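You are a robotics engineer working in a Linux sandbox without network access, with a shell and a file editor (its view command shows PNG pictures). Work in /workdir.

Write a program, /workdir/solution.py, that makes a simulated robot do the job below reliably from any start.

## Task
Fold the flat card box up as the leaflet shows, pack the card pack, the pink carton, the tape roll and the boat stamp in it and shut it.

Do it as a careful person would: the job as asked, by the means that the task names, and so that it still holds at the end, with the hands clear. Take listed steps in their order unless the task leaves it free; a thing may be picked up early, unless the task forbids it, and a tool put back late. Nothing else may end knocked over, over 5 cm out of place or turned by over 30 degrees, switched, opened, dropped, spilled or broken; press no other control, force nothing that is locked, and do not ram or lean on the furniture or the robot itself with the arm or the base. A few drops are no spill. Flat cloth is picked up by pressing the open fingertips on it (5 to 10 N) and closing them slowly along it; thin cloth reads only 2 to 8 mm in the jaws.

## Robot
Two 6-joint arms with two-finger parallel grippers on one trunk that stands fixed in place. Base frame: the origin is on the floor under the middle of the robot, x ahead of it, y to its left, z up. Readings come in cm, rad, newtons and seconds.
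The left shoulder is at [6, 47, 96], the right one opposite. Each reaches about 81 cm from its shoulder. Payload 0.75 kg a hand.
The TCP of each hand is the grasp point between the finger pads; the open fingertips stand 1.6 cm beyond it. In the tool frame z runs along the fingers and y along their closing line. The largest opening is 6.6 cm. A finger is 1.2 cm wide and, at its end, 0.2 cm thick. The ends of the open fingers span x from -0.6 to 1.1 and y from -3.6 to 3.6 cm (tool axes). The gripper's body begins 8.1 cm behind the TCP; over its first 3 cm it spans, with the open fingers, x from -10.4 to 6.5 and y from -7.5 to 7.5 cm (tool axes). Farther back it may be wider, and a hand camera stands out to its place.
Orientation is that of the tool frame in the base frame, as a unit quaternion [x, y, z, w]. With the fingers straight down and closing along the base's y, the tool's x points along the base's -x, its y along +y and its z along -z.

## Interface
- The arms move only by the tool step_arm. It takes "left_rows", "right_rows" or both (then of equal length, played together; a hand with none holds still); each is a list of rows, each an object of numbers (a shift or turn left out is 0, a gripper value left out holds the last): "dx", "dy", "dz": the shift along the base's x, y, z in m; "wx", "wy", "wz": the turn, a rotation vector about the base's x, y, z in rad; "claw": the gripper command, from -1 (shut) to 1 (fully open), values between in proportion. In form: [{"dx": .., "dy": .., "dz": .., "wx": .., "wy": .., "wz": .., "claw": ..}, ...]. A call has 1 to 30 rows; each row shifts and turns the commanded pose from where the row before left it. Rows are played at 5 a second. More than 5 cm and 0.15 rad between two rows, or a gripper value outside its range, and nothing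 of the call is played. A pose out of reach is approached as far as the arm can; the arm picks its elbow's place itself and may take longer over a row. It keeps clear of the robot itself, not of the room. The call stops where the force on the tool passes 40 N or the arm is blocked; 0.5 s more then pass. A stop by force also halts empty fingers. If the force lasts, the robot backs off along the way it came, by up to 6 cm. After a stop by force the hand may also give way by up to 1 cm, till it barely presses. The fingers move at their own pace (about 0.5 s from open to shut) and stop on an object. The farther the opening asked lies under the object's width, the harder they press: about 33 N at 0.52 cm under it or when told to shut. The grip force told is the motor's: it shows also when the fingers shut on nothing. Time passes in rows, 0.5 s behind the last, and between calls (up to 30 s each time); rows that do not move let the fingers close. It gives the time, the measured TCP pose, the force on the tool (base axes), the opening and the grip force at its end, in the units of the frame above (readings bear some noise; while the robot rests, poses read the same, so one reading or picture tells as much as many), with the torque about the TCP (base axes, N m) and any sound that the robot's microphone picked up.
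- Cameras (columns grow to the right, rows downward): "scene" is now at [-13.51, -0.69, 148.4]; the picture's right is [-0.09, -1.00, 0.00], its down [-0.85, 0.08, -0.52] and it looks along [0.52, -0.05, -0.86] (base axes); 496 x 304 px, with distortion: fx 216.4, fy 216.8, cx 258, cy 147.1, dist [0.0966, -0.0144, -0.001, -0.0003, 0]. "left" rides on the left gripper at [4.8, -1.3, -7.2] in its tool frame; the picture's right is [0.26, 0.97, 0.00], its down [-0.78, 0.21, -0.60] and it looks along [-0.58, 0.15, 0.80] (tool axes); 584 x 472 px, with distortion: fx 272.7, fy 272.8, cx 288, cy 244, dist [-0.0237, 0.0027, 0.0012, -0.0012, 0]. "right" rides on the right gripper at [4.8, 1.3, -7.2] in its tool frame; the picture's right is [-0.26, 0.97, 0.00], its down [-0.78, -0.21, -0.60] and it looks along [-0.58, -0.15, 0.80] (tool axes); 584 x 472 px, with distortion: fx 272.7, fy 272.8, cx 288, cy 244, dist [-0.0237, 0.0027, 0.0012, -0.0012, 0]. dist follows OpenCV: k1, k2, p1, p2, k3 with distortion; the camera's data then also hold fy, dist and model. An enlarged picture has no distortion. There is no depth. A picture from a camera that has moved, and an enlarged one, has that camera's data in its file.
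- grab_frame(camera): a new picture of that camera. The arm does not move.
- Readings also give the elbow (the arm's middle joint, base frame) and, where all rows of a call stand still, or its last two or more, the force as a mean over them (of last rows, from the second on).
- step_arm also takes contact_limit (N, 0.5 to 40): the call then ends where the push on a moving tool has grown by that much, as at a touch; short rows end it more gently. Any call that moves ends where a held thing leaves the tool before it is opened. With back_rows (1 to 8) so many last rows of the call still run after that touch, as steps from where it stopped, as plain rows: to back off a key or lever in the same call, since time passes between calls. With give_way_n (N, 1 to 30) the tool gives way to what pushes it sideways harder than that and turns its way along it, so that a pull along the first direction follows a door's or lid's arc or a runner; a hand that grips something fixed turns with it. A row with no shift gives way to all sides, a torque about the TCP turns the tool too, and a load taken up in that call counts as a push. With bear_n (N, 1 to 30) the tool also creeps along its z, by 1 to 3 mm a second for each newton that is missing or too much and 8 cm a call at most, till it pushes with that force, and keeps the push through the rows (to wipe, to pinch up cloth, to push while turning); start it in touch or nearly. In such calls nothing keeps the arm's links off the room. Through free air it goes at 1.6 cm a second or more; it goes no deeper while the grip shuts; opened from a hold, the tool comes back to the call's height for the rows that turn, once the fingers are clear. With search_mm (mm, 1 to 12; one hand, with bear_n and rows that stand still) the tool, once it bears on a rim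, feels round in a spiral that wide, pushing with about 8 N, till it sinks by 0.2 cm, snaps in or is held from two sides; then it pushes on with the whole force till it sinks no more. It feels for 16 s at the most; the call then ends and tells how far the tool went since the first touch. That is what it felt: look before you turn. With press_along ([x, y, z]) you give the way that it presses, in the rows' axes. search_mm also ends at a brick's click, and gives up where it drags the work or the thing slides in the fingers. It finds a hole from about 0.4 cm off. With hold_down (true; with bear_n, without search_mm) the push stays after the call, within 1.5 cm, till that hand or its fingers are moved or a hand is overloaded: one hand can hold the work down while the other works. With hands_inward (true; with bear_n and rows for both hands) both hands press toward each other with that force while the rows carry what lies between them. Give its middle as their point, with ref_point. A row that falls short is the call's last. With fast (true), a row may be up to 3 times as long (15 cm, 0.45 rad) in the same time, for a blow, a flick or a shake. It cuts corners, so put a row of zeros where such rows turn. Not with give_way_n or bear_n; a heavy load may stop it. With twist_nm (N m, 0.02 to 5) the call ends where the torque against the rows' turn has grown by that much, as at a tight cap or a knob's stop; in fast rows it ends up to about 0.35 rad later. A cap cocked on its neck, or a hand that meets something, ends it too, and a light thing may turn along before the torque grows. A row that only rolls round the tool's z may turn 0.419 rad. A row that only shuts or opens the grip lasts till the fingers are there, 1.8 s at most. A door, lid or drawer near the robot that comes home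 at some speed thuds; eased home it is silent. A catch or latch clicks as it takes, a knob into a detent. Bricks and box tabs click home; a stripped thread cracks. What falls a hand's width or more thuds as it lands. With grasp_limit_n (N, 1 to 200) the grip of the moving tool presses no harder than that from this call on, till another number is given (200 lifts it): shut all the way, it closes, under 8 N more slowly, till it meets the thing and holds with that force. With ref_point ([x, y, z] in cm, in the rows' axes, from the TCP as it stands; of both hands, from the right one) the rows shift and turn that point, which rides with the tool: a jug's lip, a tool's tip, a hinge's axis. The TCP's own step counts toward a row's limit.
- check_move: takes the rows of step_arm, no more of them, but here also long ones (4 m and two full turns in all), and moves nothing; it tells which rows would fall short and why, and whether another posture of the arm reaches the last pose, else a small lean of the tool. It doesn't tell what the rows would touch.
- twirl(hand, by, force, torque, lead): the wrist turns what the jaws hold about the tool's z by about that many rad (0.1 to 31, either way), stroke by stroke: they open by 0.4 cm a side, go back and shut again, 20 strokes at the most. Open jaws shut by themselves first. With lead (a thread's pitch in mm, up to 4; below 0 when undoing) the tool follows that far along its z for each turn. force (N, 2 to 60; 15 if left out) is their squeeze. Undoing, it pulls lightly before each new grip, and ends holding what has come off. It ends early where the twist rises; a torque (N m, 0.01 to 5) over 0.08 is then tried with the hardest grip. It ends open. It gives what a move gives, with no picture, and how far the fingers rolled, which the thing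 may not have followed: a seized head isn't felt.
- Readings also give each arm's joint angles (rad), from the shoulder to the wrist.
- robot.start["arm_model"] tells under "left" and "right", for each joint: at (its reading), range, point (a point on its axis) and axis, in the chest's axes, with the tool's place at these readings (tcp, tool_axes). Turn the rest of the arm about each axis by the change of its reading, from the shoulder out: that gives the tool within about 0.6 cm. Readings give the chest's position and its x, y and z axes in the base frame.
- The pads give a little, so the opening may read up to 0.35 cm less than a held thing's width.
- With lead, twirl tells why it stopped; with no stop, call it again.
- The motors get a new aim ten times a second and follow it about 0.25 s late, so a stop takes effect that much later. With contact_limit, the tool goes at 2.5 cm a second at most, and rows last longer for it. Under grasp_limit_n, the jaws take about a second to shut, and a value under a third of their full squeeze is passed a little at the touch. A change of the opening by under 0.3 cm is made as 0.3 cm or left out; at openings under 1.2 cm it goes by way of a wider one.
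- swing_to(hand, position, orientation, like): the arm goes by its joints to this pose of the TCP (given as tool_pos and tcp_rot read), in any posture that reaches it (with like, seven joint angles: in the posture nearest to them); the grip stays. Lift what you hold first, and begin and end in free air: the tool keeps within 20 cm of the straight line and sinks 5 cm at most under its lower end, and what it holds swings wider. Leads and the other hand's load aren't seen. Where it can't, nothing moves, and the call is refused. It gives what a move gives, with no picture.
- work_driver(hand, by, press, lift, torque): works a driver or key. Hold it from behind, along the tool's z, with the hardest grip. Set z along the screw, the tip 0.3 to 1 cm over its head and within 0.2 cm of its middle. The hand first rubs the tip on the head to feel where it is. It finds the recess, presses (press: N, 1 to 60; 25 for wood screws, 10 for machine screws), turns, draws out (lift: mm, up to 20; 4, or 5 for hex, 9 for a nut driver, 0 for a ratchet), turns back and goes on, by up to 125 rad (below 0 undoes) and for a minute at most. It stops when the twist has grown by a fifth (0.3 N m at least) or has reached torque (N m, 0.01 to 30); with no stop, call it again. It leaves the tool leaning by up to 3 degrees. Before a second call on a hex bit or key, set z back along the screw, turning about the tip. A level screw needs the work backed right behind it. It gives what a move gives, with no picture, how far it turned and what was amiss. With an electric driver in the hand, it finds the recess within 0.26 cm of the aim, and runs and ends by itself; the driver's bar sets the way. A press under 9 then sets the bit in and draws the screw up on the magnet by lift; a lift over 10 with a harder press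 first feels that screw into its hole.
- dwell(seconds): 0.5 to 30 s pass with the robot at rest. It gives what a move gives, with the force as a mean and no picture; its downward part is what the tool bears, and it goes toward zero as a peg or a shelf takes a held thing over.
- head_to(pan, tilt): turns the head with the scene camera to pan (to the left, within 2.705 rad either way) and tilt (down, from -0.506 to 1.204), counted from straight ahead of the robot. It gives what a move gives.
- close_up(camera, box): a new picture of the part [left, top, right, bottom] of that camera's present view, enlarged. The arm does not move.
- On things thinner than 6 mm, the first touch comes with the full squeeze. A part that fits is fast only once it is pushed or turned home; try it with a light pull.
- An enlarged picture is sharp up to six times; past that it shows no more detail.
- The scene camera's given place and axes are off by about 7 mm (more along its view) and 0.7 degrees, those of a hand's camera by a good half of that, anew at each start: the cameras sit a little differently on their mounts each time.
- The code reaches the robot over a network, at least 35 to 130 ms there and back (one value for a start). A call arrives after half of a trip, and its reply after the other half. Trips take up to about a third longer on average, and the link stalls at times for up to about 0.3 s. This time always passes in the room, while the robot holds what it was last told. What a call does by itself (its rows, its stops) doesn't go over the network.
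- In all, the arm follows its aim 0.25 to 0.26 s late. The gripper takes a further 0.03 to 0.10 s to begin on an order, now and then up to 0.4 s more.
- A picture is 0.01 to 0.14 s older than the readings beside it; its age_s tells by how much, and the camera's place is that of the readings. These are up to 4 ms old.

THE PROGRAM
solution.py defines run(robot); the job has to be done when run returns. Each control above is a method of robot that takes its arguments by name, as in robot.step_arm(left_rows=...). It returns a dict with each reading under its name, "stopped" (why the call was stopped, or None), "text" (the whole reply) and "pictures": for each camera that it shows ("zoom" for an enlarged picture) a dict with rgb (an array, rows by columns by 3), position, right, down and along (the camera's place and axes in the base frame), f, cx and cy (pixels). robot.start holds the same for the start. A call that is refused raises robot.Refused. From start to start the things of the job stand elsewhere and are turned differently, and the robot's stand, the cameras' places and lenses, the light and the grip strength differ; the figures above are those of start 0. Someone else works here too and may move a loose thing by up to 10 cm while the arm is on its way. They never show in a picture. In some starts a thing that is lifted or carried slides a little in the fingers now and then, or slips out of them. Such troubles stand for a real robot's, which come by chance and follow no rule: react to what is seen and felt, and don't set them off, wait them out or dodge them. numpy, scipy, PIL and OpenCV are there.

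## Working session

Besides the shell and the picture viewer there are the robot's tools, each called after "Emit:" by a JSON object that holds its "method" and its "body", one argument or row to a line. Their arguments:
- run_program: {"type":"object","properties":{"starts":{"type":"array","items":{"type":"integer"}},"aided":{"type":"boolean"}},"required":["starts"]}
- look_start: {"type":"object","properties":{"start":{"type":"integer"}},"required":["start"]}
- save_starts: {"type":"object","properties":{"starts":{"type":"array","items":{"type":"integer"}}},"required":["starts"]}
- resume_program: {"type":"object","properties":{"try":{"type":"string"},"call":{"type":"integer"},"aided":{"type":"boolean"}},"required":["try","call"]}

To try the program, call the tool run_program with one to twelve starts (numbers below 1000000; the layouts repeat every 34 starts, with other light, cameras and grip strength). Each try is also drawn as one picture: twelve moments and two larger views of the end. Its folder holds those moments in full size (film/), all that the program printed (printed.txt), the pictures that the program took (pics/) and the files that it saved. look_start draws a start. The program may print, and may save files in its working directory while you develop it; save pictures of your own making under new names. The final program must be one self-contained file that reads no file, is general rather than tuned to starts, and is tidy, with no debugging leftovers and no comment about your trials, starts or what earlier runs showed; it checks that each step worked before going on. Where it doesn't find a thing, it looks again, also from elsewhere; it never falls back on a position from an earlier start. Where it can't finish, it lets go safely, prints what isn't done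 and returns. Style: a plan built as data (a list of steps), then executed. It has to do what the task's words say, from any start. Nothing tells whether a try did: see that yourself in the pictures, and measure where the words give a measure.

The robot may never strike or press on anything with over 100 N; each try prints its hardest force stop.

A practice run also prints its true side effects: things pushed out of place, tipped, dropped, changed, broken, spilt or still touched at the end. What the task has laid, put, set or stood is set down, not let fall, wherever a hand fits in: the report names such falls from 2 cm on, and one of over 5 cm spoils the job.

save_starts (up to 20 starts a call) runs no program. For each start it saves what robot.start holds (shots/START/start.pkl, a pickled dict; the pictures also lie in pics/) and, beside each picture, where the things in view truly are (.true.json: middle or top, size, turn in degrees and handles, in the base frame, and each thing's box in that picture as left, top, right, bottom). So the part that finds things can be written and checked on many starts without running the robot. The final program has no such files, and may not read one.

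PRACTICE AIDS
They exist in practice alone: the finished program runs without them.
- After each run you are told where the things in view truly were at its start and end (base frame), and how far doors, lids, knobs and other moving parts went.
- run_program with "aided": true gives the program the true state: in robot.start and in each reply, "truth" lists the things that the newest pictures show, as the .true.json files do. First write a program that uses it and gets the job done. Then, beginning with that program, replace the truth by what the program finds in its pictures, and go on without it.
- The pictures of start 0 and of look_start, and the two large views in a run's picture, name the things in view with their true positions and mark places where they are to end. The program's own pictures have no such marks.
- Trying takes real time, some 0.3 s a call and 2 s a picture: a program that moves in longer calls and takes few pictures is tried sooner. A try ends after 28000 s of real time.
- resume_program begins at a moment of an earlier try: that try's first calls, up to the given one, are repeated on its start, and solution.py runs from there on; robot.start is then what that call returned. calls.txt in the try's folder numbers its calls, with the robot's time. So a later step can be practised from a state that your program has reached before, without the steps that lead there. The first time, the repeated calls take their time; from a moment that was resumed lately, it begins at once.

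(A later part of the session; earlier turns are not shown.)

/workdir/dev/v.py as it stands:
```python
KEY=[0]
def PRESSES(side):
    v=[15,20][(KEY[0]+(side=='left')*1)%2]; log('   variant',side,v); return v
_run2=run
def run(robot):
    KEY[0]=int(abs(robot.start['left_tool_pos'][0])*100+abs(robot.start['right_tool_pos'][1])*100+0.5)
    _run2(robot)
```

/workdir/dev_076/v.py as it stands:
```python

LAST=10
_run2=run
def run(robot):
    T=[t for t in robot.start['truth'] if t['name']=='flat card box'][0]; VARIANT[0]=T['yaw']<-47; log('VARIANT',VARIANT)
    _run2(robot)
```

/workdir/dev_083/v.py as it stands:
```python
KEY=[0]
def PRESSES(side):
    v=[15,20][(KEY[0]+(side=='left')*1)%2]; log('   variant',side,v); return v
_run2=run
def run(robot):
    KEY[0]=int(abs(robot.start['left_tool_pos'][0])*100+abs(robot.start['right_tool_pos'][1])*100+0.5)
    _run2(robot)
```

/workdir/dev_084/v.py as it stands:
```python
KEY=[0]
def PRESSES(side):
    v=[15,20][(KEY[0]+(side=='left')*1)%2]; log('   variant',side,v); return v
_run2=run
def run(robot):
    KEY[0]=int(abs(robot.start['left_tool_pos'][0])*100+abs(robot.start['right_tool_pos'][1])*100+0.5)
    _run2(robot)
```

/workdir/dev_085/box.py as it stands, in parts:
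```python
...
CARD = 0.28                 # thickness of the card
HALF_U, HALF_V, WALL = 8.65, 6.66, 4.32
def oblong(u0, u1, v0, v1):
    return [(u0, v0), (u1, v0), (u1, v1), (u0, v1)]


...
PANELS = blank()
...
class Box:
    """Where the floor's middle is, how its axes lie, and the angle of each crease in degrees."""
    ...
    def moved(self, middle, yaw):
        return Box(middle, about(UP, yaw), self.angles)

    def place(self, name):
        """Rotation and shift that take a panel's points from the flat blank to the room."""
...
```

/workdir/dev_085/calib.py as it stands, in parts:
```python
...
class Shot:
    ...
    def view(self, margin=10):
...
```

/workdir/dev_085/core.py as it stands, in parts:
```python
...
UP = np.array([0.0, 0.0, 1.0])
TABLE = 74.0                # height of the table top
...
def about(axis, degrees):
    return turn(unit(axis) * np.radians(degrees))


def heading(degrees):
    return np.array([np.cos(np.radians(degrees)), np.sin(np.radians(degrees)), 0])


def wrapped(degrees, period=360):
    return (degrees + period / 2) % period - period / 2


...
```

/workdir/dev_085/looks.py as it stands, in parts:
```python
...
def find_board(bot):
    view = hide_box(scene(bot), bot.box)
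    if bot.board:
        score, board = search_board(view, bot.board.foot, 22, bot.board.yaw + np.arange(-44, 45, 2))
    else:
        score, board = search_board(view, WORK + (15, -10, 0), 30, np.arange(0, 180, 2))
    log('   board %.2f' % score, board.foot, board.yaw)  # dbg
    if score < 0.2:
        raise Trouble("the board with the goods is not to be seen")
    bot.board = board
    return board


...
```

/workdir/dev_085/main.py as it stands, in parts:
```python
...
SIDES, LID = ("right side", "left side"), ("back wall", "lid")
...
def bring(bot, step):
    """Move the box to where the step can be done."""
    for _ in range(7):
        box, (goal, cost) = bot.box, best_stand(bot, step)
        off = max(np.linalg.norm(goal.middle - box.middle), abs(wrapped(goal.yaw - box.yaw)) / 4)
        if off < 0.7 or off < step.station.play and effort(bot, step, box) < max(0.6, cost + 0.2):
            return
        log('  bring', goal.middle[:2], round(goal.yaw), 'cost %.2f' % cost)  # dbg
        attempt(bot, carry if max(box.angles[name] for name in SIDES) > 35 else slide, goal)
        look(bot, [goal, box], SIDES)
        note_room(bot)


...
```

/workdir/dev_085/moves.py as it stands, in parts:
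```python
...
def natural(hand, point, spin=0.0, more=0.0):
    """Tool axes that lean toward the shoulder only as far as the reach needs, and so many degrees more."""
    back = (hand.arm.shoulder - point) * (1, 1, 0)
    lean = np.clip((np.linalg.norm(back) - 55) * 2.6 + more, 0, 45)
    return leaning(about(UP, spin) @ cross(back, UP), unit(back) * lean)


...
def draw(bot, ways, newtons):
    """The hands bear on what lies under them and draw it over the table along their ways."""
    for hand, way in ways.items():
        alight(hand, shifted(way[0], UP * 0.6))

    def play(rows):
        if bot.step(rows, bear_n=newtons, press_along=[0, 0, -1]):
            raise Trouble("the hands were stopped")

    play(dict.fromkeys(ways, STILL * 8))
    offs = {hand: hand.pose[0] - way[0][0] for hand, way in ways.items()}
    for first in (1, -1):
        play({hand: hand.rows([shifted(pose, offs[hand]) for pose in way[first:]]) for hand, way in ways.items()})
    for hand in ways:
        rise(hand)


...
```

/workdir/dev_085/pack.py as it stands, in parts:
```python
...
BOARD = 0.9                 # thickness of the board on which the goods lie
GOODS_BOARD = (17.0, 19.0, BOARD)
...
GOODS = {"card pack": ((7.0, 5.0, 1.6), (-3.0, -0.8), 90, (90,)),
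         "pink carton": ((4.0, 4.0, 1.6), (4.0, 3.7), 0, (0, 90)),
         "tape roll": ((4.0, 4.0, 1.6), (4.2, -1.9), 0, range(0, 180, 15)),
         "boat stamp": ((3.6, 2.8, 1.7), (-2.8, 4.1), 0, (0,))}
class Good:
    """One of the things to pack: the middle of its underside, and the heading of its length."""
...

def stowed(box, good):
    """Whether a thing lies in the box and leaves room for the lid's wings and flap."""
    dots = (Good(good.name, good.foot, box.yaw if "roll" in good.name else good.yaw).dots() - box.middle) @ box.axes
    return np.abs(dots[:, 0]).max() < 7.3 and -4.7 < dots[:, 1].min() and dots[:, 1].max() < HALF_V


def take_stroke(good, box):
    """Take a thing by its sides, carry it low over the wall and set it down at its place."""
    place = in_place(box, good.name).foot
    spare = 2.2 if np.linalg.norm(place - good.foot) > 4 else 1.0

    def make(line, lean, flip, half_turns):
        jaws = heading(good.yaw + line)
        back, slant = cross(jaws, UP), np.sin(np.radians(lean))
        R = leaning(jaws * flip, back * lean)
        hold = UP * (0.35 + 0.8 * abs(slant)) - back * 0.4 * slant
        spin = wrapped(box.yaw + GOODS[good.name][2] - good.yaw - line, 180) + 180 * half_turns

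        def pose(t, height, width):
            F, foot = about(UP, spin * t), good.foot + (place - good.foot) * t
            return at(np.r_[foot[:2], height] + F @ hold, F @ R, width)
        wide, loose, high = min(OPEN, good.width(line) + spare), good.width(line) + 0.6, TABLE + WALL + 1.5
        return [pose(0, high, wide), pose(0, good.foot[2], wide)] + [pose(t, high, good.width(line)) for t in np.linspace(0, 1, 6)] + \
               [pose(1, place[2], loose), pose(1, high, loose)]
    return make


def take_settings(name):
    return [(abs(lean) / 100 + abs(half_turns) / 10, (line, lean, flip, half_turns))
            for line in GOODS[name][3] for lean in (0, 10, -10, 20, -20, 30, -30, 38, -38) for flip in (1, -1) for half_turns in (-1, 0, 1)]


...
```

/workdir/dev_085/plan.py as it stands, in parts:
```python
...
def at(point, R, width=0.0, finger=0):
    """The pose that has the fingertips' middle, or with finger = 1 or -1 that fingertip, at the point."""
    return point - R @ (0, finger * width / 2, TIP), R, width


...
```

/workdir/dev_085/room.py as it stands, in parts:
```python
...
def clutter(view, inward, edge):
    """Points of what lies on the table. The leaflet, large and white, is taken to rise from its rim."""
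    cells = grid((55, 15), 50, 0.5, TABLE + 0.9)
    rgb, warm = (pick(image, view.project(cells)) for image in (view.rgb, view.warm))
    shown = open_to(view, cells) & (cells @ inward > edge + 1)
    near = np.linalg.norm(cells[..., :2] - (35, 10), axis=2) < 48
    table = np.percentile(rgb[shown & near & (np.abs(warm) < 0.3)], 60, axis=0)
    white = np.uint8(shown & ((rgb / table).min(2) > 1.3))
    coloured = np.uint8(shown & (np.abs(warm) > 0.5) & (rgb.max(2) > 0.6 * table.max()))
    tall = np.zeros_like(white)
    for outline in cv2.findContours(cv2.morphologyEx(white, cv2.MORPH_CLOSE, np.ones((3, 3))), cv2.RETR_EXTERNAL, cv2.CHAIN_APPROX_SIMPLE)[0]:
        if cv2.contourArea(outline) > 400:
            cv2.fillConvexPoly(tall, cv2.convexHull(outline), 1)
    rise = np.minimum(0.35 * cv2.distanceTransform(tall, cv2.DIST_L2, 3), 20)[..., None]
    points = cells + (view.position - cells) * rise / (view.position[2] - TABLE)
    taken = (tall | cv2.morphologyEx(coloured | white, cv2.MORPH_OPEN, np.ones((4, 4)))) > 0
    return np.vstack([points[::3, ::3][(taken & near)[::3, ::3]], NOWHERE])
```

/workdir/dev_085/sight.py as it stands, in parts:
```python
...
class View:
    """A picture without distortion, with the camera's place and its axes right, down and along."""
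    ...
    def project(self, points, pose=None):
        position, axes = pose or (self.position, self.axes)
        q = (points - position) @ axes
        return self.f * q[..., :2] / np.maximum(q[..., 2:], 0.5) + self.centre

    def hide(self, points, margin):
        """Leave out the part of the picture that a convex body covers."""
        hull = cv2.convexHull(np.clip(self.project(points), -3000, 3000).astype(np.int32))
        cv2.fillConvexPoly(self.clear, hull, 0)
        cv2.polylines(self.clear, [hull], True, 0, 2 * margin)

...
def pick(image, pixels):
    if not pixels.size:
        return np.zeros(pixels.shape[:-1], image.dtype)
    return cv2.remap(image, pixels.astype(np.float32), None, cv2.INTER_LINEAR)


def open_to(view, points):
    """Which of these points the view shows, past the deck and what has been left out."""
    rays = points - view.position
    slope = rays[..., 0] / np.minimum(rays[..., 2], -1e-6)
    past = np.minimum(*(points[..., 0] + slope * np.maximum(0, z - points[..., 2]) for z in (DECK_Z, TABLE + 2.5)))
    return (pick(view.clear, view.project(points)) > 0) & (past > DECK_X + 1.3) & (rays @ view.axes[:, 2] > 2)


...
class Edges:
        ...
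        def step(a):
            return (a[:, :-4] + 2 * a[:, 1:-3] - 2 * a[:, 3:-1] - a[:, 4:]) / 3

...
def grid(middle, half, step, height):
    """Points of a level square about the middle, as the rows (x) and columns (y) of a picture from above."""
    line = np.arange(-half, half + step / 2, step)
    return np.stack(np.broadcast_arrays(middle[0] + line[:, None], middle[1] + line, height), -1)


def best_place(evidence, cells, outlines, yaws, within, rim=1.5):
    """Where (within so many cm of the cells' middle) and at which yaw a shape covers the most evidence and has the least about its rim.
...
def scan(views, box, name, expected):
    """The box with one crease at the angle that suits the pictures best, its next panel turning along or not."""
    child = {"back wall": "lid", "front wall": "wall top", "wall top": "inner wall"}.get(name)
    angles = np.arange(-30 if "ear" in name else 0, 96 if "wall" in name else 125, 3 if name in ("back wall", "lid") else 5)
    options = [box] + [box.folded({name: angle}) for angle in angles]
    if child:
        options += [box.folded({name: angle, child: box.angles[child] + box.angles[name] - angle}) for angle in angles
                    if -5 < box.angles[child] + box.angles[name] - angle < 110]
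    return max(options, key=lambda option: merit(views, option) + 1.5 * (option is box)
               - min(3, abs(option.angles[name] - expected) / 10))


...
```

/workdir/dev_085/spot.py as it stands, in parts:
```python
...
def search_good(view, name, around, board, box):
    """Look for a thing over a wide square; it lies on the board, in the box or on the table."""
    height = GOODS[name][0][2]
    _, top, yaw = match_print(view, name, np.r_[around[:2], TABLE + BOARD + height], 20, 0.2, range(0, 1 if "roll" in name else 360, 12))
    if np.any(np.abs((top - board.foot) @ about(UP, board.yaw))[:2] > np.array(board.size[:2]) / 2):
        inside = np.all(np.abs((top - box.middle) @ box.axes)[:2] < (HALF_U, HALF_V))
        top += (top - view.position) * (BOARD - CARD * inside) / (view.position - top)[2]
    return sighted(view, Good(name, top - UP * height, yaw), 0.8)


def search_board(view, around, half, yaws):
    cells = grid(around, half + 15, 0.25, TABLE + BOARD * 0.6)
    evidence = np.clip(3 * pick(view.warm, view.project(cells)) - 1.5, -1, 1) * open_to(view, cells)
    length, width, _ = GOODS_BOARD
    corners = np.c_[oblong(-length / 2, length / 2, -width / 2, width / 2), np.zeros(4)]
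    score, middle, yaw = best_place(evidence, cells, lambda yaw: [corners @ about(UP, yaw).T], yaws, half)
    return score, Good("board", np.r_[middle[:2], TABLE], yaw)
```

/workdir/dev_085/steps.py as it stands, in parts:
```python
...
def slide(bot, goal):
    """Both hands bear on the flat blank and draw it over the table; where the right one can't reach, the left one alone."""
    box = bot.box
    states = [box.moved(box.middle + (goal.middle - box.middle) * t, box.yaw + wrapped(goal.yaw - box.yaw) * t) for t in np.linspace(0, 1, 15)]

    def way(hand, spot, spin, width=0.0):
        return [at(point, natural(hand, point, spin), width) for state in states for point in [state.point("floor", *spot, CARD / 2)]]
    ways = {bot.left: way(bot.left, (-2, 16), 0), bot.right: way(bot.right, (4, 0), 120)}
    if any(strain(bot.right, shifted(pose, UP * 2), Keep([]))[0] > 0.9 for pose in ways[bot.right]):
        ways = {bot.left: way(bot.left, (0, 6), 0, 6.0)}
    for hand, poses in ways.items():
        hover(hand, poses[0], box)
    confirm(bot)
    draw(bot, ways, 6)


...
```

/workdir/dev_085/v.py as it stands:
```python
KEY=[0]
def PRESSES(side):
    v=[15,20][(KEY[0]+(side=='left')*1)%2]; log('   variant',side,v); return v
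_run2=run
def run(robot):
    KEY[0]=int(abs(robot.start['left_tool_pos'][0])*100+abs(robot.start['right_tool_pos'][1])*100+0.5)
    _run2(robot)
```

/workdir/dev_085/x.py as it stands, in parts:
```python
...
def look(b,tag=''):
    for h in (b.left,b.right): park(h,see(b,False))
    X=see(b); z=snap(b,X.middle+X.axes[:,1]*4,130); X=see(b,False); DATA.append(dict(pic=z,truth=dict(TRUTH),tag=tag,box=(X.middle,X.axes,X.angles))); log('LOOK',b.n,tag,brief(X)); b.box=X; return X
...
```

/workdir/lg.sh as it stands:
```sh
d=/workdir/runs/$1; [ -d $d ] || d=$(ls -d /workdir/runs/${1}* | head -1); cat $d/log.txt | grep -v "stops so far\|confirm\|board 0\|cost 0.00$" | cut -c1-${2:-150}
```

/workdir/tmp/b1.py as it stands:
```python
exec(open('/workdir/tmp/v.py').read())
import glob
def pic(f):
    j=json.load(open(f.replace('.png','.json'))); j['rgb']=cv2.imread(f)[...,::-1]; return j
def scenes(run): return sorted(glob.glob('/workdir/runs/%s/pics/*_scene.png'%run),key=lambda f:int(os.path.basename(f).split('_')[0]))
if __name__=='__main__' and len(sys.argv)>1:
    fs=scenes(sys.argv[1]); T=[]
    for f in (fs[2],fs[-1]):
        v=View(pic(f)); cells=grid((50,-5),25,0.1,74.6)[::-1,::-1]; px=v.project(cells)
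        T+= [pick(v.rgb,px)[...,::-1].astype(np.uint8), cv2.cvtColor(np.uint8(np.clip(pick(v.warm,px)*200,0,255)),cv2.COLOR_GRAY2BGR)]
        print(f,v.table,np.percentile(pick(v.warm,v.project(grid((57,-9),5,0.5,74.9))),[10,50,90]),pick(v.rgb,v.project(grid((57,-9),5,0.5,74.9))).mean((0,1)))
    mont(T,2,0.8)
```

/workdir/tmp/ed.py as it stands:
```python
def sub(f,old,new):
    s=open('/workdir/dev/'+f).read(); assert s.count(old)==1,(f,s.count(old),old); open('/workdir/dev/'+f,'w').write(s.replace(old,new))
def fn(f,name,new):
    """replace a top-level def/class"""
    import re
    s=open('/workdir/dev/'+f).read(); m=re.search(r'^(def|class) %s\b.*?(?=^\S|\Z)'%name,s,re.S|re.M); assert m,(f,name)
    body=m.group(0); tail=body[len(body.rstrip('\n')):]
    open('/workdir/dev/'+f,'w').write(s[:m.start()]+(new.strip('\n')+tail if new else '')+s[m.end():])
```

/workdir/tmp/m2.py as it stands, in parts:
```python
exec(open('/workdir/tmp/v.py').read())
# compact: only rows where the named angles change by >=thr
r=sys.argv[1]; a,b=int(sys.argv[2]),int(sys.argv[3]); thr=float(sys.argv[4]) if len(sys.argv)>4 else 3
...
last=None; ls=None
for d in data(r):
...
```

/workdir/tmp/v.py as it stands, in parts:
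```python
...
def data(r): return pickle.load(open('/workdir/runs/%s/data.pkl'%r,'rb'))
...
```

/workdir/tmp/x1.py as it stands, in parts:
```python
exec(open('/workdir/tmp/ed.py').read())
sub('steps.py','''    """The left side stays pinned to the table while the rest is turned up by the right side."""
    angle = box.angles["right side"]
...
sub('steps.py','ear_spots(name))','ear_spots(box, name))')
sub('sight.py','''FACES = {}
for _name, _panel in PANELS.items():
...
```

View /workdir/tmp/a.png

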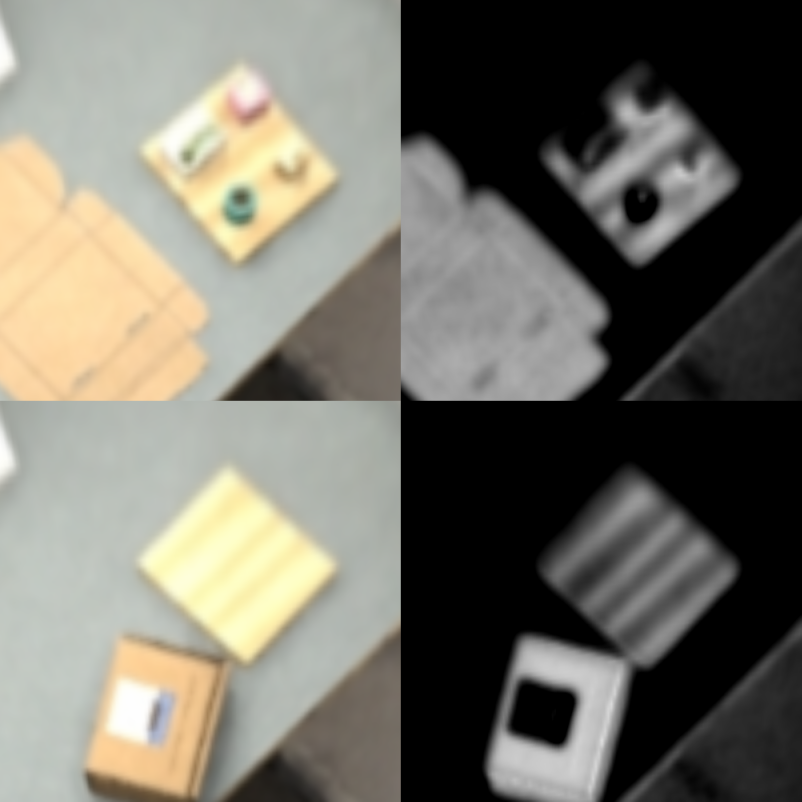

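```bash
cd /workdir; cat > tmp/b2.py <<'E'
import sys; A=sys.argv[1:]; sys.argv=sys.argv[:1]
exec(open('/workdir/tmp/b1.py').read())
def search2(view, around, half, yaws, kind):
    cells = grid(around, half + 15, 0.25, TABLE + BOARD * 0.6)
    px=view.project(cells); warm=pick(view.warm,px); bright=pick(view.rgb,px).sum(2)/view.table.sum()-1
    e={0:3*warm-1.5,1:5*warm-1.5,2:3*(warm+np.clip(1.5*bright,0,0.6))-1.5}[kind]
    evidence = np.clip(e, -1, 1) * open_to(view, cells)
    length, width, _ = GOODS_BOARD
    corners = np.c_[oblong(-length / 2, length / 2, -width / 2, width / 2), np.zeros(4)]
    return best_place(evidence, cells, lambda yaw: [corners @ about(UP, yaw).T], yaws, half)
def hide_box(view, box):
    for name in PANELS:
        R, t = box.place(name)
        view.hide(PANELS[name][3] @ R.T + t, int(1.2 * view.f / np.linalg.norm(box.middle - view.position)) + 1)
    return view
def one(d):
    run=os.path.basename(d); D=data(run); S=[x for x in D if x['tag']=='state']
    if not S: return ''
    fs=scenes(run); num=lambda f:int(os.path.basename(f).split('_')[0])
    out=run[-11:]
    for f,s in ((fs[3],S[0]),(fs[-1],S[-1])):
        v=View(pic(f)); P=s['state']['plain']; v.position=v.position+P['scene_shift']; v.axes=P['scene_turn']@v.axes
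        hide_box(v,Box(*s['state']['box']))
        T=s is S[0] and [x for x in D if x['tag']=='move'][0]['truth'].get('card pack')
        out+=' | %3d'%v.table.mean()
        for k in range(3):
            sc,m,y=search2(v,np.array([50,-5,74.]),30,np.arange(0,180,2),k); out+=' %.2f'%sc
            if k==0: m0,y0=m,y
            else: out+='(%.1f %d)'%(np.linalg.norm(m-m0),wrapped(y-y0,180))
        if T: out+=' yawerr %d'%wrapped(y-(T['yaw']-4),180)
    return out
from multiprocessing import Pool
ds=[d for a in A for d in sorted(glob.glob('/workdir/runs/%s*'%a))]
with Pool(6) as p:
    for o in p.map(one,ds): print(o)
E
nproc; python3 tmp/b2.py 085 084 083
```

```text
2
085_start68 | 155 0.42 0.63(1.1 88) 0.69(0.5 -2) yawerr 0 | 155 0.56 0.83(0.0 2) 0.89(0.4 0)
085_start70 | 139 0.40 0.62(0.4 0) 0.71(0.5 0) yawerr 1 | 140 0.52 0.82(0.0 0) 0.85(0.6 0)
085_start71 | 185 0.29 0.57(0.0 0) 0.58(0.5 0) yawerr 1 | 185 0.19 0.71(0.0 2) 0.82(0.6 0)
085_start73 | 119 0.52 0.64(0.0 0) 0.73(0.2 0) yawerr 1 | 120 0.87 0.85(0.2 0) 0.90(0.2 0)
085_start74 | 124 0.55 0.66(1.2 88) 0.74(0.5 0) yawerr 1 | 124 0.87 0.84(0.2 0) 0.89(0.4 0)
085_start76 | 125 0.57 0.66(0.2 0) 0.74(0.2 0) yawerr 0 | 125 0.82 0.80(0.2 -2) 0.84(0.4 0)
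085_start77 | 122 0.51 0.65(0.0 0) 0.75(0.5 0) yawerr 0 | 122 0.84 0.84(0.2 0) 0.88(0.4 0)
085_start78 | 132 0.50 0.67(0.0 0) 0.73(0.6 -4) yawerr -1 | 133 0.84 0.89(0.0 0) 0.91(0.2 0)
085_start80 | 125 0.51 0.64(0.2 2) 0.75(0.2 0) yawerr 0 | 124 0.85 0.85(0.4 0) 0.88(0.2 0)
085_start81 | 114 0.52 0.69(1.2 -90) 0.70(0.5 -2) yawerr -1 | 114 0.81 0.79(0.4 4) 0.84(0.2 0)
085_start83 | 120 0.60 0.68(0.0 0) 0.76(0.4 0) yawerr 0 | 120 0.89 0.85(0.0 -2) 0.89(0.2 -2)
085_start98 | 118 0.58 0.71(0.0 2) 0.76(0.6 0) yawerr 0 | 118 0.88 0.89(0.2 -2) 0.92(0.2 -2)
084_start10 | 113 0.59 0.69(1.2 -90) 0.73(0.2 -4) yawerr -1 | 113 0.57 0.69(1.2 -90) 0.68(0.2 0)
084_start29 | 135 0.49 0.65(0.0 -2) 0.73(0.8 -2) yawerr -1 | 135 0.79 0.83(0.0 -2) 0.85(0.6 -2)
084_start30 | 138 0.61 0.71(0.0 2) 0.75(0.2 0) yawerr 0 | 137 0.90 0.87(0.2 0) 0.91(0.2 0)
084_start31 | 127 0.48 0.63(0.0 2) 0.74(0.6 0) yawerr 0 | 128 0.79 0.83(0.2 0) 0.85(0.6 0)
084_start32 | 126 0.52 0.68(1.3 -88) 0.72(0.6 0) yawerr -1 | 126 0.84 0.81(0.2 0) 0.87(0.4 0)
084_start33 | 128 0.52 0.65(1.2 -90) 0.72(0.6 -2) yawerr -1 | 130 0.85 0.83(0.2 2) 0.86(0.6 0)
084_start35 | 123 0.55 0.67(1.6 -90) 0.71(0.2 0) yawerr 1 | 124 0.87 0.81(0.2 4) 0.88(0.4 0)
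084_start38 | 133 0.53 0.65(0.2 4) 0.68(0.2 0) yawerr 0 | 131 0.84 0.82(0.5 0) 0.87(0.2 0)
084_start41 | 117 0.58 0.67(1.5 -88) 0.74(0.5 0) yawerr 0 | 118 0.88 0.83(0.0 -2) 0.87(0.2 0)
084_start44 | 145 0.57 0.67(0.0 0) 0.75(0.4 -4) yawerr -1 | 146 0.87 0.85(0.2 0) 0.90(0.2 0)
084_start53 | 138 0.53 0.66(1.2 88) 0.74(0.6 0) yawerr 0 | 139 0.77 0.82(0.4 2) 0.84(0.5 2)
084_start57 | 160 0.48 0.66(1.2 -90) 0.71(0.6 -4) yawerr -1 | 161 0.68 0.83(0.0 -2) 0.86(0.4 -2)
083_start10 | 113 0.59 0.69(1.2 -90) 0.73(0.2 -4) yawerr -1 | 113 0.71 0.69(1.9 -86) 0.73(0.4 0)
083_start19 | 136 0.52 0.66(1.2 88) 0.74(0.6 0) yawerr 0 | 135 0.77 0.77(0.8 2) 0.82(0.8 2)
083_start20 | 115 0.55 0.66(1.2 -90) 0.74(0.2 -2) yawerr -1 | 116 0.86 0.83(0.0 0) 0.89(0.0 0)
083_start21 | 139 0.56 0.67(1.2 -90) 0.74(0.2 -4) yawerr -1 | 140 0.84 0.81(0.2 0) 0.86(0.2 0)
083_start22 | 122 0.52 0.67(1.1 -90) 0.72(0.8 0) yawerr 1 | 123 0.81 0.82(0.2 2) 0.84(0.6 -2)
083_start23 | 125 0.57 0.69(1.1 -90) 0.74(0.6 -4) yawerr -1 | 124 0.58 0.61(1.5 -88) 0.65(0.4 0)
083_start24 | 141 0.52 0.68(1.1 -90) 0.72(0.6 0) yawerr 1 | 143 0.73 0.84(0.0 0) 0.88(0.4 0)
083_start25 | 136 0.53 0.68(1.5 -90) 0.71(0.2 -2) yawerr -1 | 138 0.83 0.81(0.2 0) 0.87(0.4 0)
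083_start26 | 118 0.54 0.65(0.0 2) 0.71(0.2 0) yawerr 0 | 117 0.83 0.82(0.2 2) 0.86(0.2 2)
083_start27 | 156 0.50 0.66(1.2 88) 0.73(0.5 0) yawerr 0 | 159 0.68 0.84(0.2 0) 0.87(0.6 -4)
083_start28 | 135 0.58 0.69(1.2 -88) 0.74(0.6 0) yawerr 0 | 137 0.82 0.79(0.5 4) 0.83(0.6 0)
083_start30 | 138 0.61 0.71(0.0 2) 0.76(0.2 0) yawerr 0 | 136 0.74 0.70(0.4 0) 0.77(0.2 -2)
```

```bash
cd /workdir; python3 - <<'E'
exec(open('/workdir/tmp/ed.py').read())
fn('spot.py','search_board','''
def search_board(view, around, half, yaws):
    """The board is told by its warm colour and, since strong light washes that out, by its brightness."""
    cells = grid(around, half + 15, 0.25, TABLE + BOARD * 0.6)
    rgb, warm = (pick(image, view.project(cells)) for image in (view.rgb, view.warm))
    bright = np.clip(1.5 * (rgb.sum(2) / view.table.sum() - 1), 0, 0.6)
    evidence = np.clip(3 * (warm + bright) - 1.5, -1, 1) * open_to(view, cells)
    length, width, _ = GOODS_BOARD
    corners = np.c_[oblong(-length / 2, length / 2, -width / 2, width / 2), np.zeros(4)]
    score, middle, yaw = best_place(evidence, cells, lambda yaw: [corners @ about(UP, yaw).T], yaws, half)
    return score, Good("board", np.r_[middle[:2], TABLE], yaw)
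''')
sub('looks.py','if score < 0.2:','if score < 0.3:')
sub('room.py','((rgb / table).min(2) > 1.3)','(rgb > np.minimum(1.3 * table, 245)).all(2)')
E
cat > tmp/s9.py <<'E'
exec(open('/workdir/tmp/v.py').read())
for d in data(sys.argv[1]):
    if d['tag']=='move' and d['stop']: print(d['n'],d['stop'])
E
python3 tmp/s9.py 085_start78; python3 tmp/w3.py 085_start78 78 125 left | grep -v "^state" | cut -c1-150 | awk 'NR<9 || (NR>13 && NR<20) || NR>24'; ls runs/085_start78/film | head -3
```

```text
83 stopped in row 4 (left hand): the force on the tool passed its limit at 40 N (the readings are from after the stop); the commanded pose is now the measured one
101 stopped in row 4 (left hand): the force on the tool passed its limit at 40 N (the readings are from after the stop); the commanded pose is now the measured one
288 stopped in row 17 (left hand): the force on the tool passed its limit at 40 N (the readings are from after the stop); the commanded pose is now the measured one
829 stopped in row 2 (left hand): the held thing left the tool; the commanded pose is now the measured one
867 stopped in row 2 (left hand): the held thing left the tool; the commanded pose is now the measured one
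871 stopped in row 3 (left hand): the held thing left the tool; the commanded pose is now the measured one
80 [33.3 29.6 78.5] [ 0.1 -0.1  0.1] q [-33.  61. 115.   0.  35.   0.] dq [-0.2 -0.1 -0.5  0.5  0.5 -0.4] [ 1. -0.  4.] 
81 [33.3 29.6 76.5] [-0.  -0.1  0.1] q [-33.  58. 115.  -1.  32.   1.] dq [ 0.1  0.  -0.2 -0.7  0.5  0.4] [ 2. -1.  4.] 
82 [33.3 29.5 76.6] [-0.   0.  -0.7] q [-32.  57. 115.  -1.  30.   1.] dq [ 0.1 -1.3  0.1 -0.  -1.3 -0. ] [ 1. -1.  2.] 
83 [37.3  9.4 75.8] [-3.3 18.8  0. ] q [-34.  55. 112.  -0.  32.   1.] dq [ 16.1  19.4  39.8   0.1 -20.    0.5] [ 4. -4.  5.] stopped in row 4 (left h
84 [34.  28.1 75.8] [0. 0. 0.] q [-34.  55. 112.  -0.  32.   1.] dq [ 0.1  0.  -0.  -0.   0.  -0. ] [-2.  2.  0.] 
85 [34.  28.1 75.8] [0. 0. 0.] q [-34.  55. 112.  -0.  32.   1.] dq [ 0.1  0.  -0.  -0.   0.  -0. ] [-1.  2.  1.] 
86 [34.  28.1 76.8] [0.2 0.2 0.1] q [-34.  57. 112.  -0.  34.   1.] dq [ 0.4  0.1  0.   0.1 -0.1 -0.3] [ 5. -4. -6.] 
87 [34.  28.1 79.8] [-0.1  0.4  0. ] q [-34.  62. 112.  -0.  39.   1.] dq [ 0.3  0.4  0.7  0.2 -0.2 -0.4] [-0. -0. -7.] 
100 [34.  28.3 76.5] [-0.   0.  -0.6] q [-34.  55. 113.  -0.  31.   1.] dq [ 0.1 -1.   0.1 -0.2 -1.2  0.5] [ 1. -1.  4.] 
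101 [37.4  9.5 75.8] [-2.8 17.5 -0. ] q [-35.  54. 109.  -0.  34.   2.] dq [ 15.1  17.9  36.8  -0.  -18.1   1.1] [ 3. -2.  3.] stopped in row 4 (left 
102 [34.6 27.  75.8] [-0.  0.  0.] q [-35.  54. 109.  -0.  34.   2.] dq [ 0.1  0.1  0.1 -0.   0.  -0.1] [-2.  1. -0.] 
103 [34.6 27.  75.8] [-0.  0.  0.] q [-35.  54. 109.  -0.  34.   2.] dq [ 0.   0.1  0.   0.   0.  -0.1] [-2.  1. -0.] 
104 [34.6 27.  76.8] [ 0.1 -0.   0.1] q [-35.  55. 109.   0.  35.   1.] dq [-0.   0.1  0.1  0.4 -0.3 -1. ] [ 6. -4. -6.] 
105 [34.6 27.  79.8] [-0.   0.1  0.1] q [-35.  60. 109.  -0.  40.   1.] dq [ 0.1  0.5  0.6  0.2 -0.5 -0.6] [ 0. -0. -6.] 
118 [34.3 26.9 76.4] [ 0.  -0.1 -0.5] q [-35.  54. 110.  -1.  33.   1.] dq [-0.  -0.9  0.  -0.2 -1.  -0.1] [-1.  0.  3.] 
119 [37.3  9.4 75.9] [0.1 0.3 0. ] q [-50.  36.  72.   0.  53.   1.] dq [0.2 0.  0.  0.5 0.4 0.2] [-5. 10.  9.] 
120 [37.3  9.4 75.9] [0.1 0.  0. ] q [-50.  35.  72.  -0.  53.   1.] dq [ 0.1 -0.2 -0.5  0.1  0.5  0.3] [-4. 10.  9.] 
121 [37.4  9.4 82.9] [-0.7 -0.5 -1.2] q [-51.  41.  70.  -1.  61.   0.] dq [-0.9 -1.6 -0.4 -0.3 -0.3 -0.8] [-1. -0. -5.] 
122 [29. 37. 96.] [ 1.3 11.   1.8] q [  5.  99. 115.  -4.  71.  57.] dq [  0.9  -1.6 -12.9  36.9   8.4 -45.9] [6. 1. 2.] 
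123 [29. 37. 96.] [-0.1  0.3  0.4] q [  4. 102. 128. -40.  64. 103.] dq [ 0.6  1.2 -0.1  0.6  0.5 -0.2] [0. 2. 3.] 
00_0s.png
01_154s.png
02_472s.png
```

```bash
cd /workdir; python3 tmp/m2.py 085_start74 536 553 0 | cut -c1-130; echo; ./lg.sh 085_start80 140 | sed -n '/left front ear/,/right back ear/p'; python3 tmp/m2.py 085_start80 374 383 0 "left front ear,left side,front wall" | cut -c1-130; echo;  python3 tmp/m2.py 085_start73 208 221 0 "left side,left front ear" | cut -c1-130
```

```text
536 l -0.0,2.1,2.7 w0.0 F0,0,3 | 0.0 0 0 | 36 50 2 90 92 88 77 
537 l 0.0,2.0,0.8 w0.0 F-5,2,3 | 0.0 0 0 | 36 50 2 90 92 88 77 
538 l -0.2,2.0,0.1 w0.0 F0,1,18 | 0.0 0 0 | 36 50 2 90 92 88 77 
539 r 4.2,-12.9,7.6 w0.0 F0,1,3 | 0.0 0 0 | 36 50 2 90 92 88 77 
540 r 4.0,-13.1,5.6 w0.0 F2,1,2 | 0.0 0 0 | 36 50 2 90 92 88 77 
541 r 3.9,-10.7,5.5 w0.0 F-3,-6,1 | 0.0 0 0 | 36 50 2 90 92 88 77 
542 r 4.1,-7.7,6.2 w0.0 F-3,-8,2 | 0.0 0 0 | 59 58 2 90 92 88 77 
543 r 4.1,-7.3,6.0 w2.1 F-3,-10,2 | 0.0 0 0 | 64 70 3 90 92 88 77 
544 r 4.1,-6.9,5.7 w4.0 F-3,-11,2 | 0.0 0 0 | 70 80 4 90 92 88 77 
545 r 4.0,-6.6,5.2 w5.7 F-3,-11,2 | 0.0 0 0 | 78 84 6 90 104 88 82 
546 r 4.1,-6.0,4.7 w5.7 F-3,-11,4 | 0.0 0 0 | 84 86 6 90 111 88 86 
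547 r 4.0,-5.8,4.2 w5.3 F-3,-12,4 | 0.0 0 0 | 84 92 7 92 111 89 90 
548 r 4.0,-5.2,4.0 w4.5 F-3,-13,5 | 0.0 0 0 | 84 94 9 92 109 90 92 
549 r 4.1,-5.1,3.9 w4.2 F-4,-18,16 | 0.0 0 0 | 84 94 10 92 108 90 92 
550 r 4.1,-5.0,3.8 w4.2 F0,-9,21 | 0.0 0 0 | 85 92 12 92 108 90 92 
551 r 4.0,-5.0,3.7 w4.2 F-5,-23,25 | 0.0 0 0 | 85 91 14 92 108 89 92 
552 r 4.0,-5.0,3.7 w4.2 F-1,-2,5 | 0.1 0 0 | 86 87 18 91 108 89 92 he force on the to
553 r 4.1,-5.0,3.8 w6.6 F0,1,0 | 0.1 0 0 | 90 87 10 92 94 89 89 

STEP fold in the left front ear 351
  bring [38.68 11.81] 41 cost 0.57
   carry left 0.17 10 10
  look 366 0.69 [38.2 11.5] 36 err [0.2 0.3] 0 rs:83 ls:83 lfe:-38(-65)
   cost 0.75 [0.7  0.05 0.  ] ((0, 0, 1), (5, 10, 0, 0, 45))
   STOP 382 stopped in row 3 (right hand): the force on the tool passed its limit at 40 N (the reading
  TROUBLE the right hand was stopped
  look 399 0.72 [38.4 11.6] 39 err [0.2 0.3] -0 rs:84 ls:85 lfe:-59
STEP fold in the left front ear 399
  bring [35.85 14.64] 53 cost 0.50
   carry left 0.00 3 3
  look 412 0.72 [35.8 14.3] 51 err [0.2 0.3] 0 rs:86 ls:86
   cost 0.55 [0.5  0.05 0.  ] ((0, 10, 1), (5, 10, 0, 0, 45))
  look 454 0.71 [35.9 14.5] 52 err [0.2 0.3] 0 rs:86 ls:83 lfe:94
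STEP fold in the right back ear 454
375 l 5.2,10.0,2.9 w0.0 F0,-2,3 | 0.0 0 1 | -65 82 -0 
376 l 4.9,10.3,0.6 w0.0 F0,1,2 | 0.0 0 1 | -65 82 -0 
377 l 5.0,10.1,0.6 w0.0 F0,0,-4 | 0.0 0 1 | -65 82 -0 
378 l 5.0,9.8,0.7 w0.0 F0,0,-5 | 0.0 0 1 | -65 82 -0 
379 l 5.1,9.7,1.0 w0.0 F3,-7,-3 | 0.0 0 1 | -65 82 -0 
380 l 4.8,10.6,0.0 w0.0 F1,-3,21 | 0.0 0 1 | -62 82 -0 
381 r -12.3,-8.0,3.8 w0.0 F-11,-2,17 | 0.0 1 0 | -61 84 0 
382 r -12.5,-7.9,3.7 w0.0 F3,2,-1 | 0.0 3 0 | -64 84 0 he force on the to
383 l 5.4,10.5,0.7 w3.0 F-1,2,-2 | -0.0 3 0 | -61 84 0 

208 l -10.5,3.0,0.8 w4.0 F-5,-1,2 | 0.0 0 0 | 21 0 
209 l -10.2,3.0,1.5 w4.0 F-1,0,-6 | 0.0 0 0 | 29 0 
210 l -9.7,3.0,2.2 w4.1 F-3,-1,-7 | 0.0 0 0 | 40 0 
211 l -9.1,2.9,3.0 w4.1 F0,1,-7 | 0.1 0 0 | 53 0 
212 l -8.3,3.0,3.7 w4.1 F0,0,-8 | 0.1 0 0 | 66 0 
213 l -7.7,3.0,4.0 w4.1 F-1,1,-8 | 0.1 0 0 | 76 0 
214 l -6.8,3.0,4.3 w4.1 F-7,0,1 | 0.1 0 0 | 89 0 
215 l -6.2,3.0,4.3 w4.0 F-9,-1,3 | 0.1 0 0 | 100 0 
216 l -5.5,2.9,4.2 w4.0 F-8,0,4 | 0.1 0 0 | 111 0 
217 l -4.9,2.9,3.9 w4.0 F-7,-1,3 | 0.1 0 0 | 122 0 
218 l -4.4,2.9,3.5 w4.0 F-6,0,5 | 0.1 0 0 | 133 -1 
219 l -3.9,2.9,2.0 w3.7 F0,1,38 | 0.1 0 0 | 162 -79 
220 l -3.9,2.9,2.2 w4.0 F-3,0,7 | 0.2 -1 0 | 159 -75 e force on the too
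221 l -3.6,3.0,2.8 w6.5 F-1,0,4 | 0.2 -1 0 | 154 -61 
```

```bash
cd /workdir; python3 tmp/m2.py 085_start80 205 366 6 "left front ear,left back ear,left side" | cut -c1-130 | awk '{k=$NF" "$(NF-2)} k!=p{print} {p=k}' | tail -22; grep STEP runs/085_start80/log.txt | sed -n 3,8p
```

```text
206 r 10.8,-2.8,7.9 w3.9 F0,-10,1 | 0.0 0 0 | 0 1 21 
256 l -10.1,2.9,1.4 w4.0 F-2,0,-5 | -0.0 -1 0 | 0 1 28 
257 l -9.5,3.0,2.3 w4.1 F-2,0,-8 | -0.0 -1 0 | 0 1 41 
258 l -8.8,2.9,3.0 w4.1 F0,0,-9 | 0.0 -1 0 | 0 1 54 
259 l -8.1,3.1,3.9 w4.1 F-1,0,-8 | -0.0 -1 0 | 0 1 68 
260 l -7.4,3.1,4.2 w4.1 F-1,2,-7 | -0.0 -1 0 | 0 1 78 
261 l -6.8,3.2,4.4 w4.1 F-6,0,0 | -0.0 -1 0 | 0 1 88 
262 l -6.1,3.1,4.4 w4.1 F-7,0,3 | 0.1 -2 0 | 0 1 101 
263 l -5.7,2.9,4.0 w4.1 F-9,-1,5 | 0.1 -2 0 | 0 1 109 
264 l -5.0,2.9,3.8 w4.1 F-10,-1,1 | 0.1 -2 0 | 0 1 122 
265 l -4.4,2.9,3.5 w4.1 F-10,0,3 | 0.1 -2 0 | -0 -0 134 
266 l -3.7,2.9,2.1 w3.7 F-2,2,38 | 0.1 -2 0 | -79 -79 162 
267 l -8.9,2.4,9.2 w4.0 F0,0,-5 | 0.1 -2 0 | -39 -39 87 
338 l -8.1,6.5,1.4 w5.6 F-1,2,-5 | -0.2 -1 0 | -39 105 85 
339 l -8.2,5.6,1.5 w6.0 F9,4,-5 | -0.2 -1 0 | -39 118 83 
341 l -8.9,4.4,1.4 w6.0 F9,4,-5 | -0.2 -1 0 | -39 137 82 
342 l -8.4,3.4,1.4 w0.7 F0,0,0 | -0.1 -1 0 | -39 172 88 
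343 l -8.4,3.3,6.2 w2.0 F0,0,-5 | -0.1 -1 0 | -39 93 82 
359 l 2.0,-8.2,2.0 w2.0 F-7,0,1 | 5.1 90 1 | -65 92 82 
STEP stand up the right side 190
STEP stand up the left side 239
STEP fold in the right front ear 274
STEP fold in the left back ear 312
STEP fold in the left front ear 351
STEP fold in the left front ear 399
```

```bash
cd /workdir; python3 - <<'E'
exec(open('/workdir/tmp/ed.py').read())
sub('sight.py','np.arange(-30 if "ear" in name','np.arange(-70 if "ear" in name')
sub('main.py','look(bot, [goal, box], SIDES)','look(bot, [goal, box], SIDES + tuple(name for name in step.loose if "ear" in name))')
sub('steps.py','''    states = [box.moved(box.middle + (goal.middle - box.middle) * t, box.yaw + wrapped(goal.yaw - box.yaw) * t) for t in np.linspace(0, 1, 15)]
''','''    shift, spin = goal.middle - box.middle, wrapped(goal.yaw - box.yaw)
    states = [box.moved(box.middle + shift * t, box.yaw + spin * t) for t in np.linspace(0, 1, 15 + int(np.linalg.norm(shift) > 13) * 14) ** 1.3]
''')
sub('steps.py','''    def way(hand, spot, spin, width=0.0):
        return [at(point, natural(hand, point, spin), width)''','''    def way(hand, spot, roll, width=0.0):
        return [at(point, natural(hand, point, roll), width)''')
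sub('moves.py','STILL * 8','STILL * 12')
sub('pack.py','''def stowed(box, good):''','''def beyond_walls(box, point):
    """How far a point is outside the box's walls, seen from above; below zero inside."""
    u, v, _ = (point - box.middle) @ box.axes
    return max(abs(u) - HALF_U, abs(v) - HALF_V + CARD)


def stowed(box, good):''')
sub('pack.py','spare = 2.2 if np.linalg.norm(place - good.foot) > 4 else 1.0','spare = 2.2 if beyond_walls(box, good.foot) > 0 else 1.0')
fn('pack.py','take_settings','''
def take_settings(good, box):
    """Jaws that would come down on a wall of the box cost much."""
    def on_wall(line):
        tips = [good.foot + side * heading(good.yaw + line) * (good.width(line) / 2 + 0.6) for side in (1, -1)]
        return max(0, 1 - min(abs(beyond_walls(box, tip)) for tip in tips))
    return [(on_wall(line) / 2 + abs(lean) / 100 + abs(half_turns) / 10, (line, lean, flip, half_turns))
            for line in GOODS[good.name][3] for lean in (0, 10, -10, 20, -20, 30, -30, 38, -38) for flip in (1, -1) for half_turns in (-1, 0, 1)]
''')
sub('steps.py','take_settings(name)','take_settings(good, box)')
sub('spot.py','''        inside = np.all(np.abs((top - box.middle) @ box.axes)[:2] < (HALF_U, HALF_V))
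        top += (top - view.position) * (BOARD - CARD * inside) / (view.position - top)[2]''','''        top += (top - view.position) * (BOARD - CARD * (beyond_walls(box, top) < 0)) / (view.position - top)[2]''')
E
echo 'LAST=0' > dev/l.py; echo 'LAST=1' > dev/l.py; ./bx.sh l
```

```text
(no output)
```

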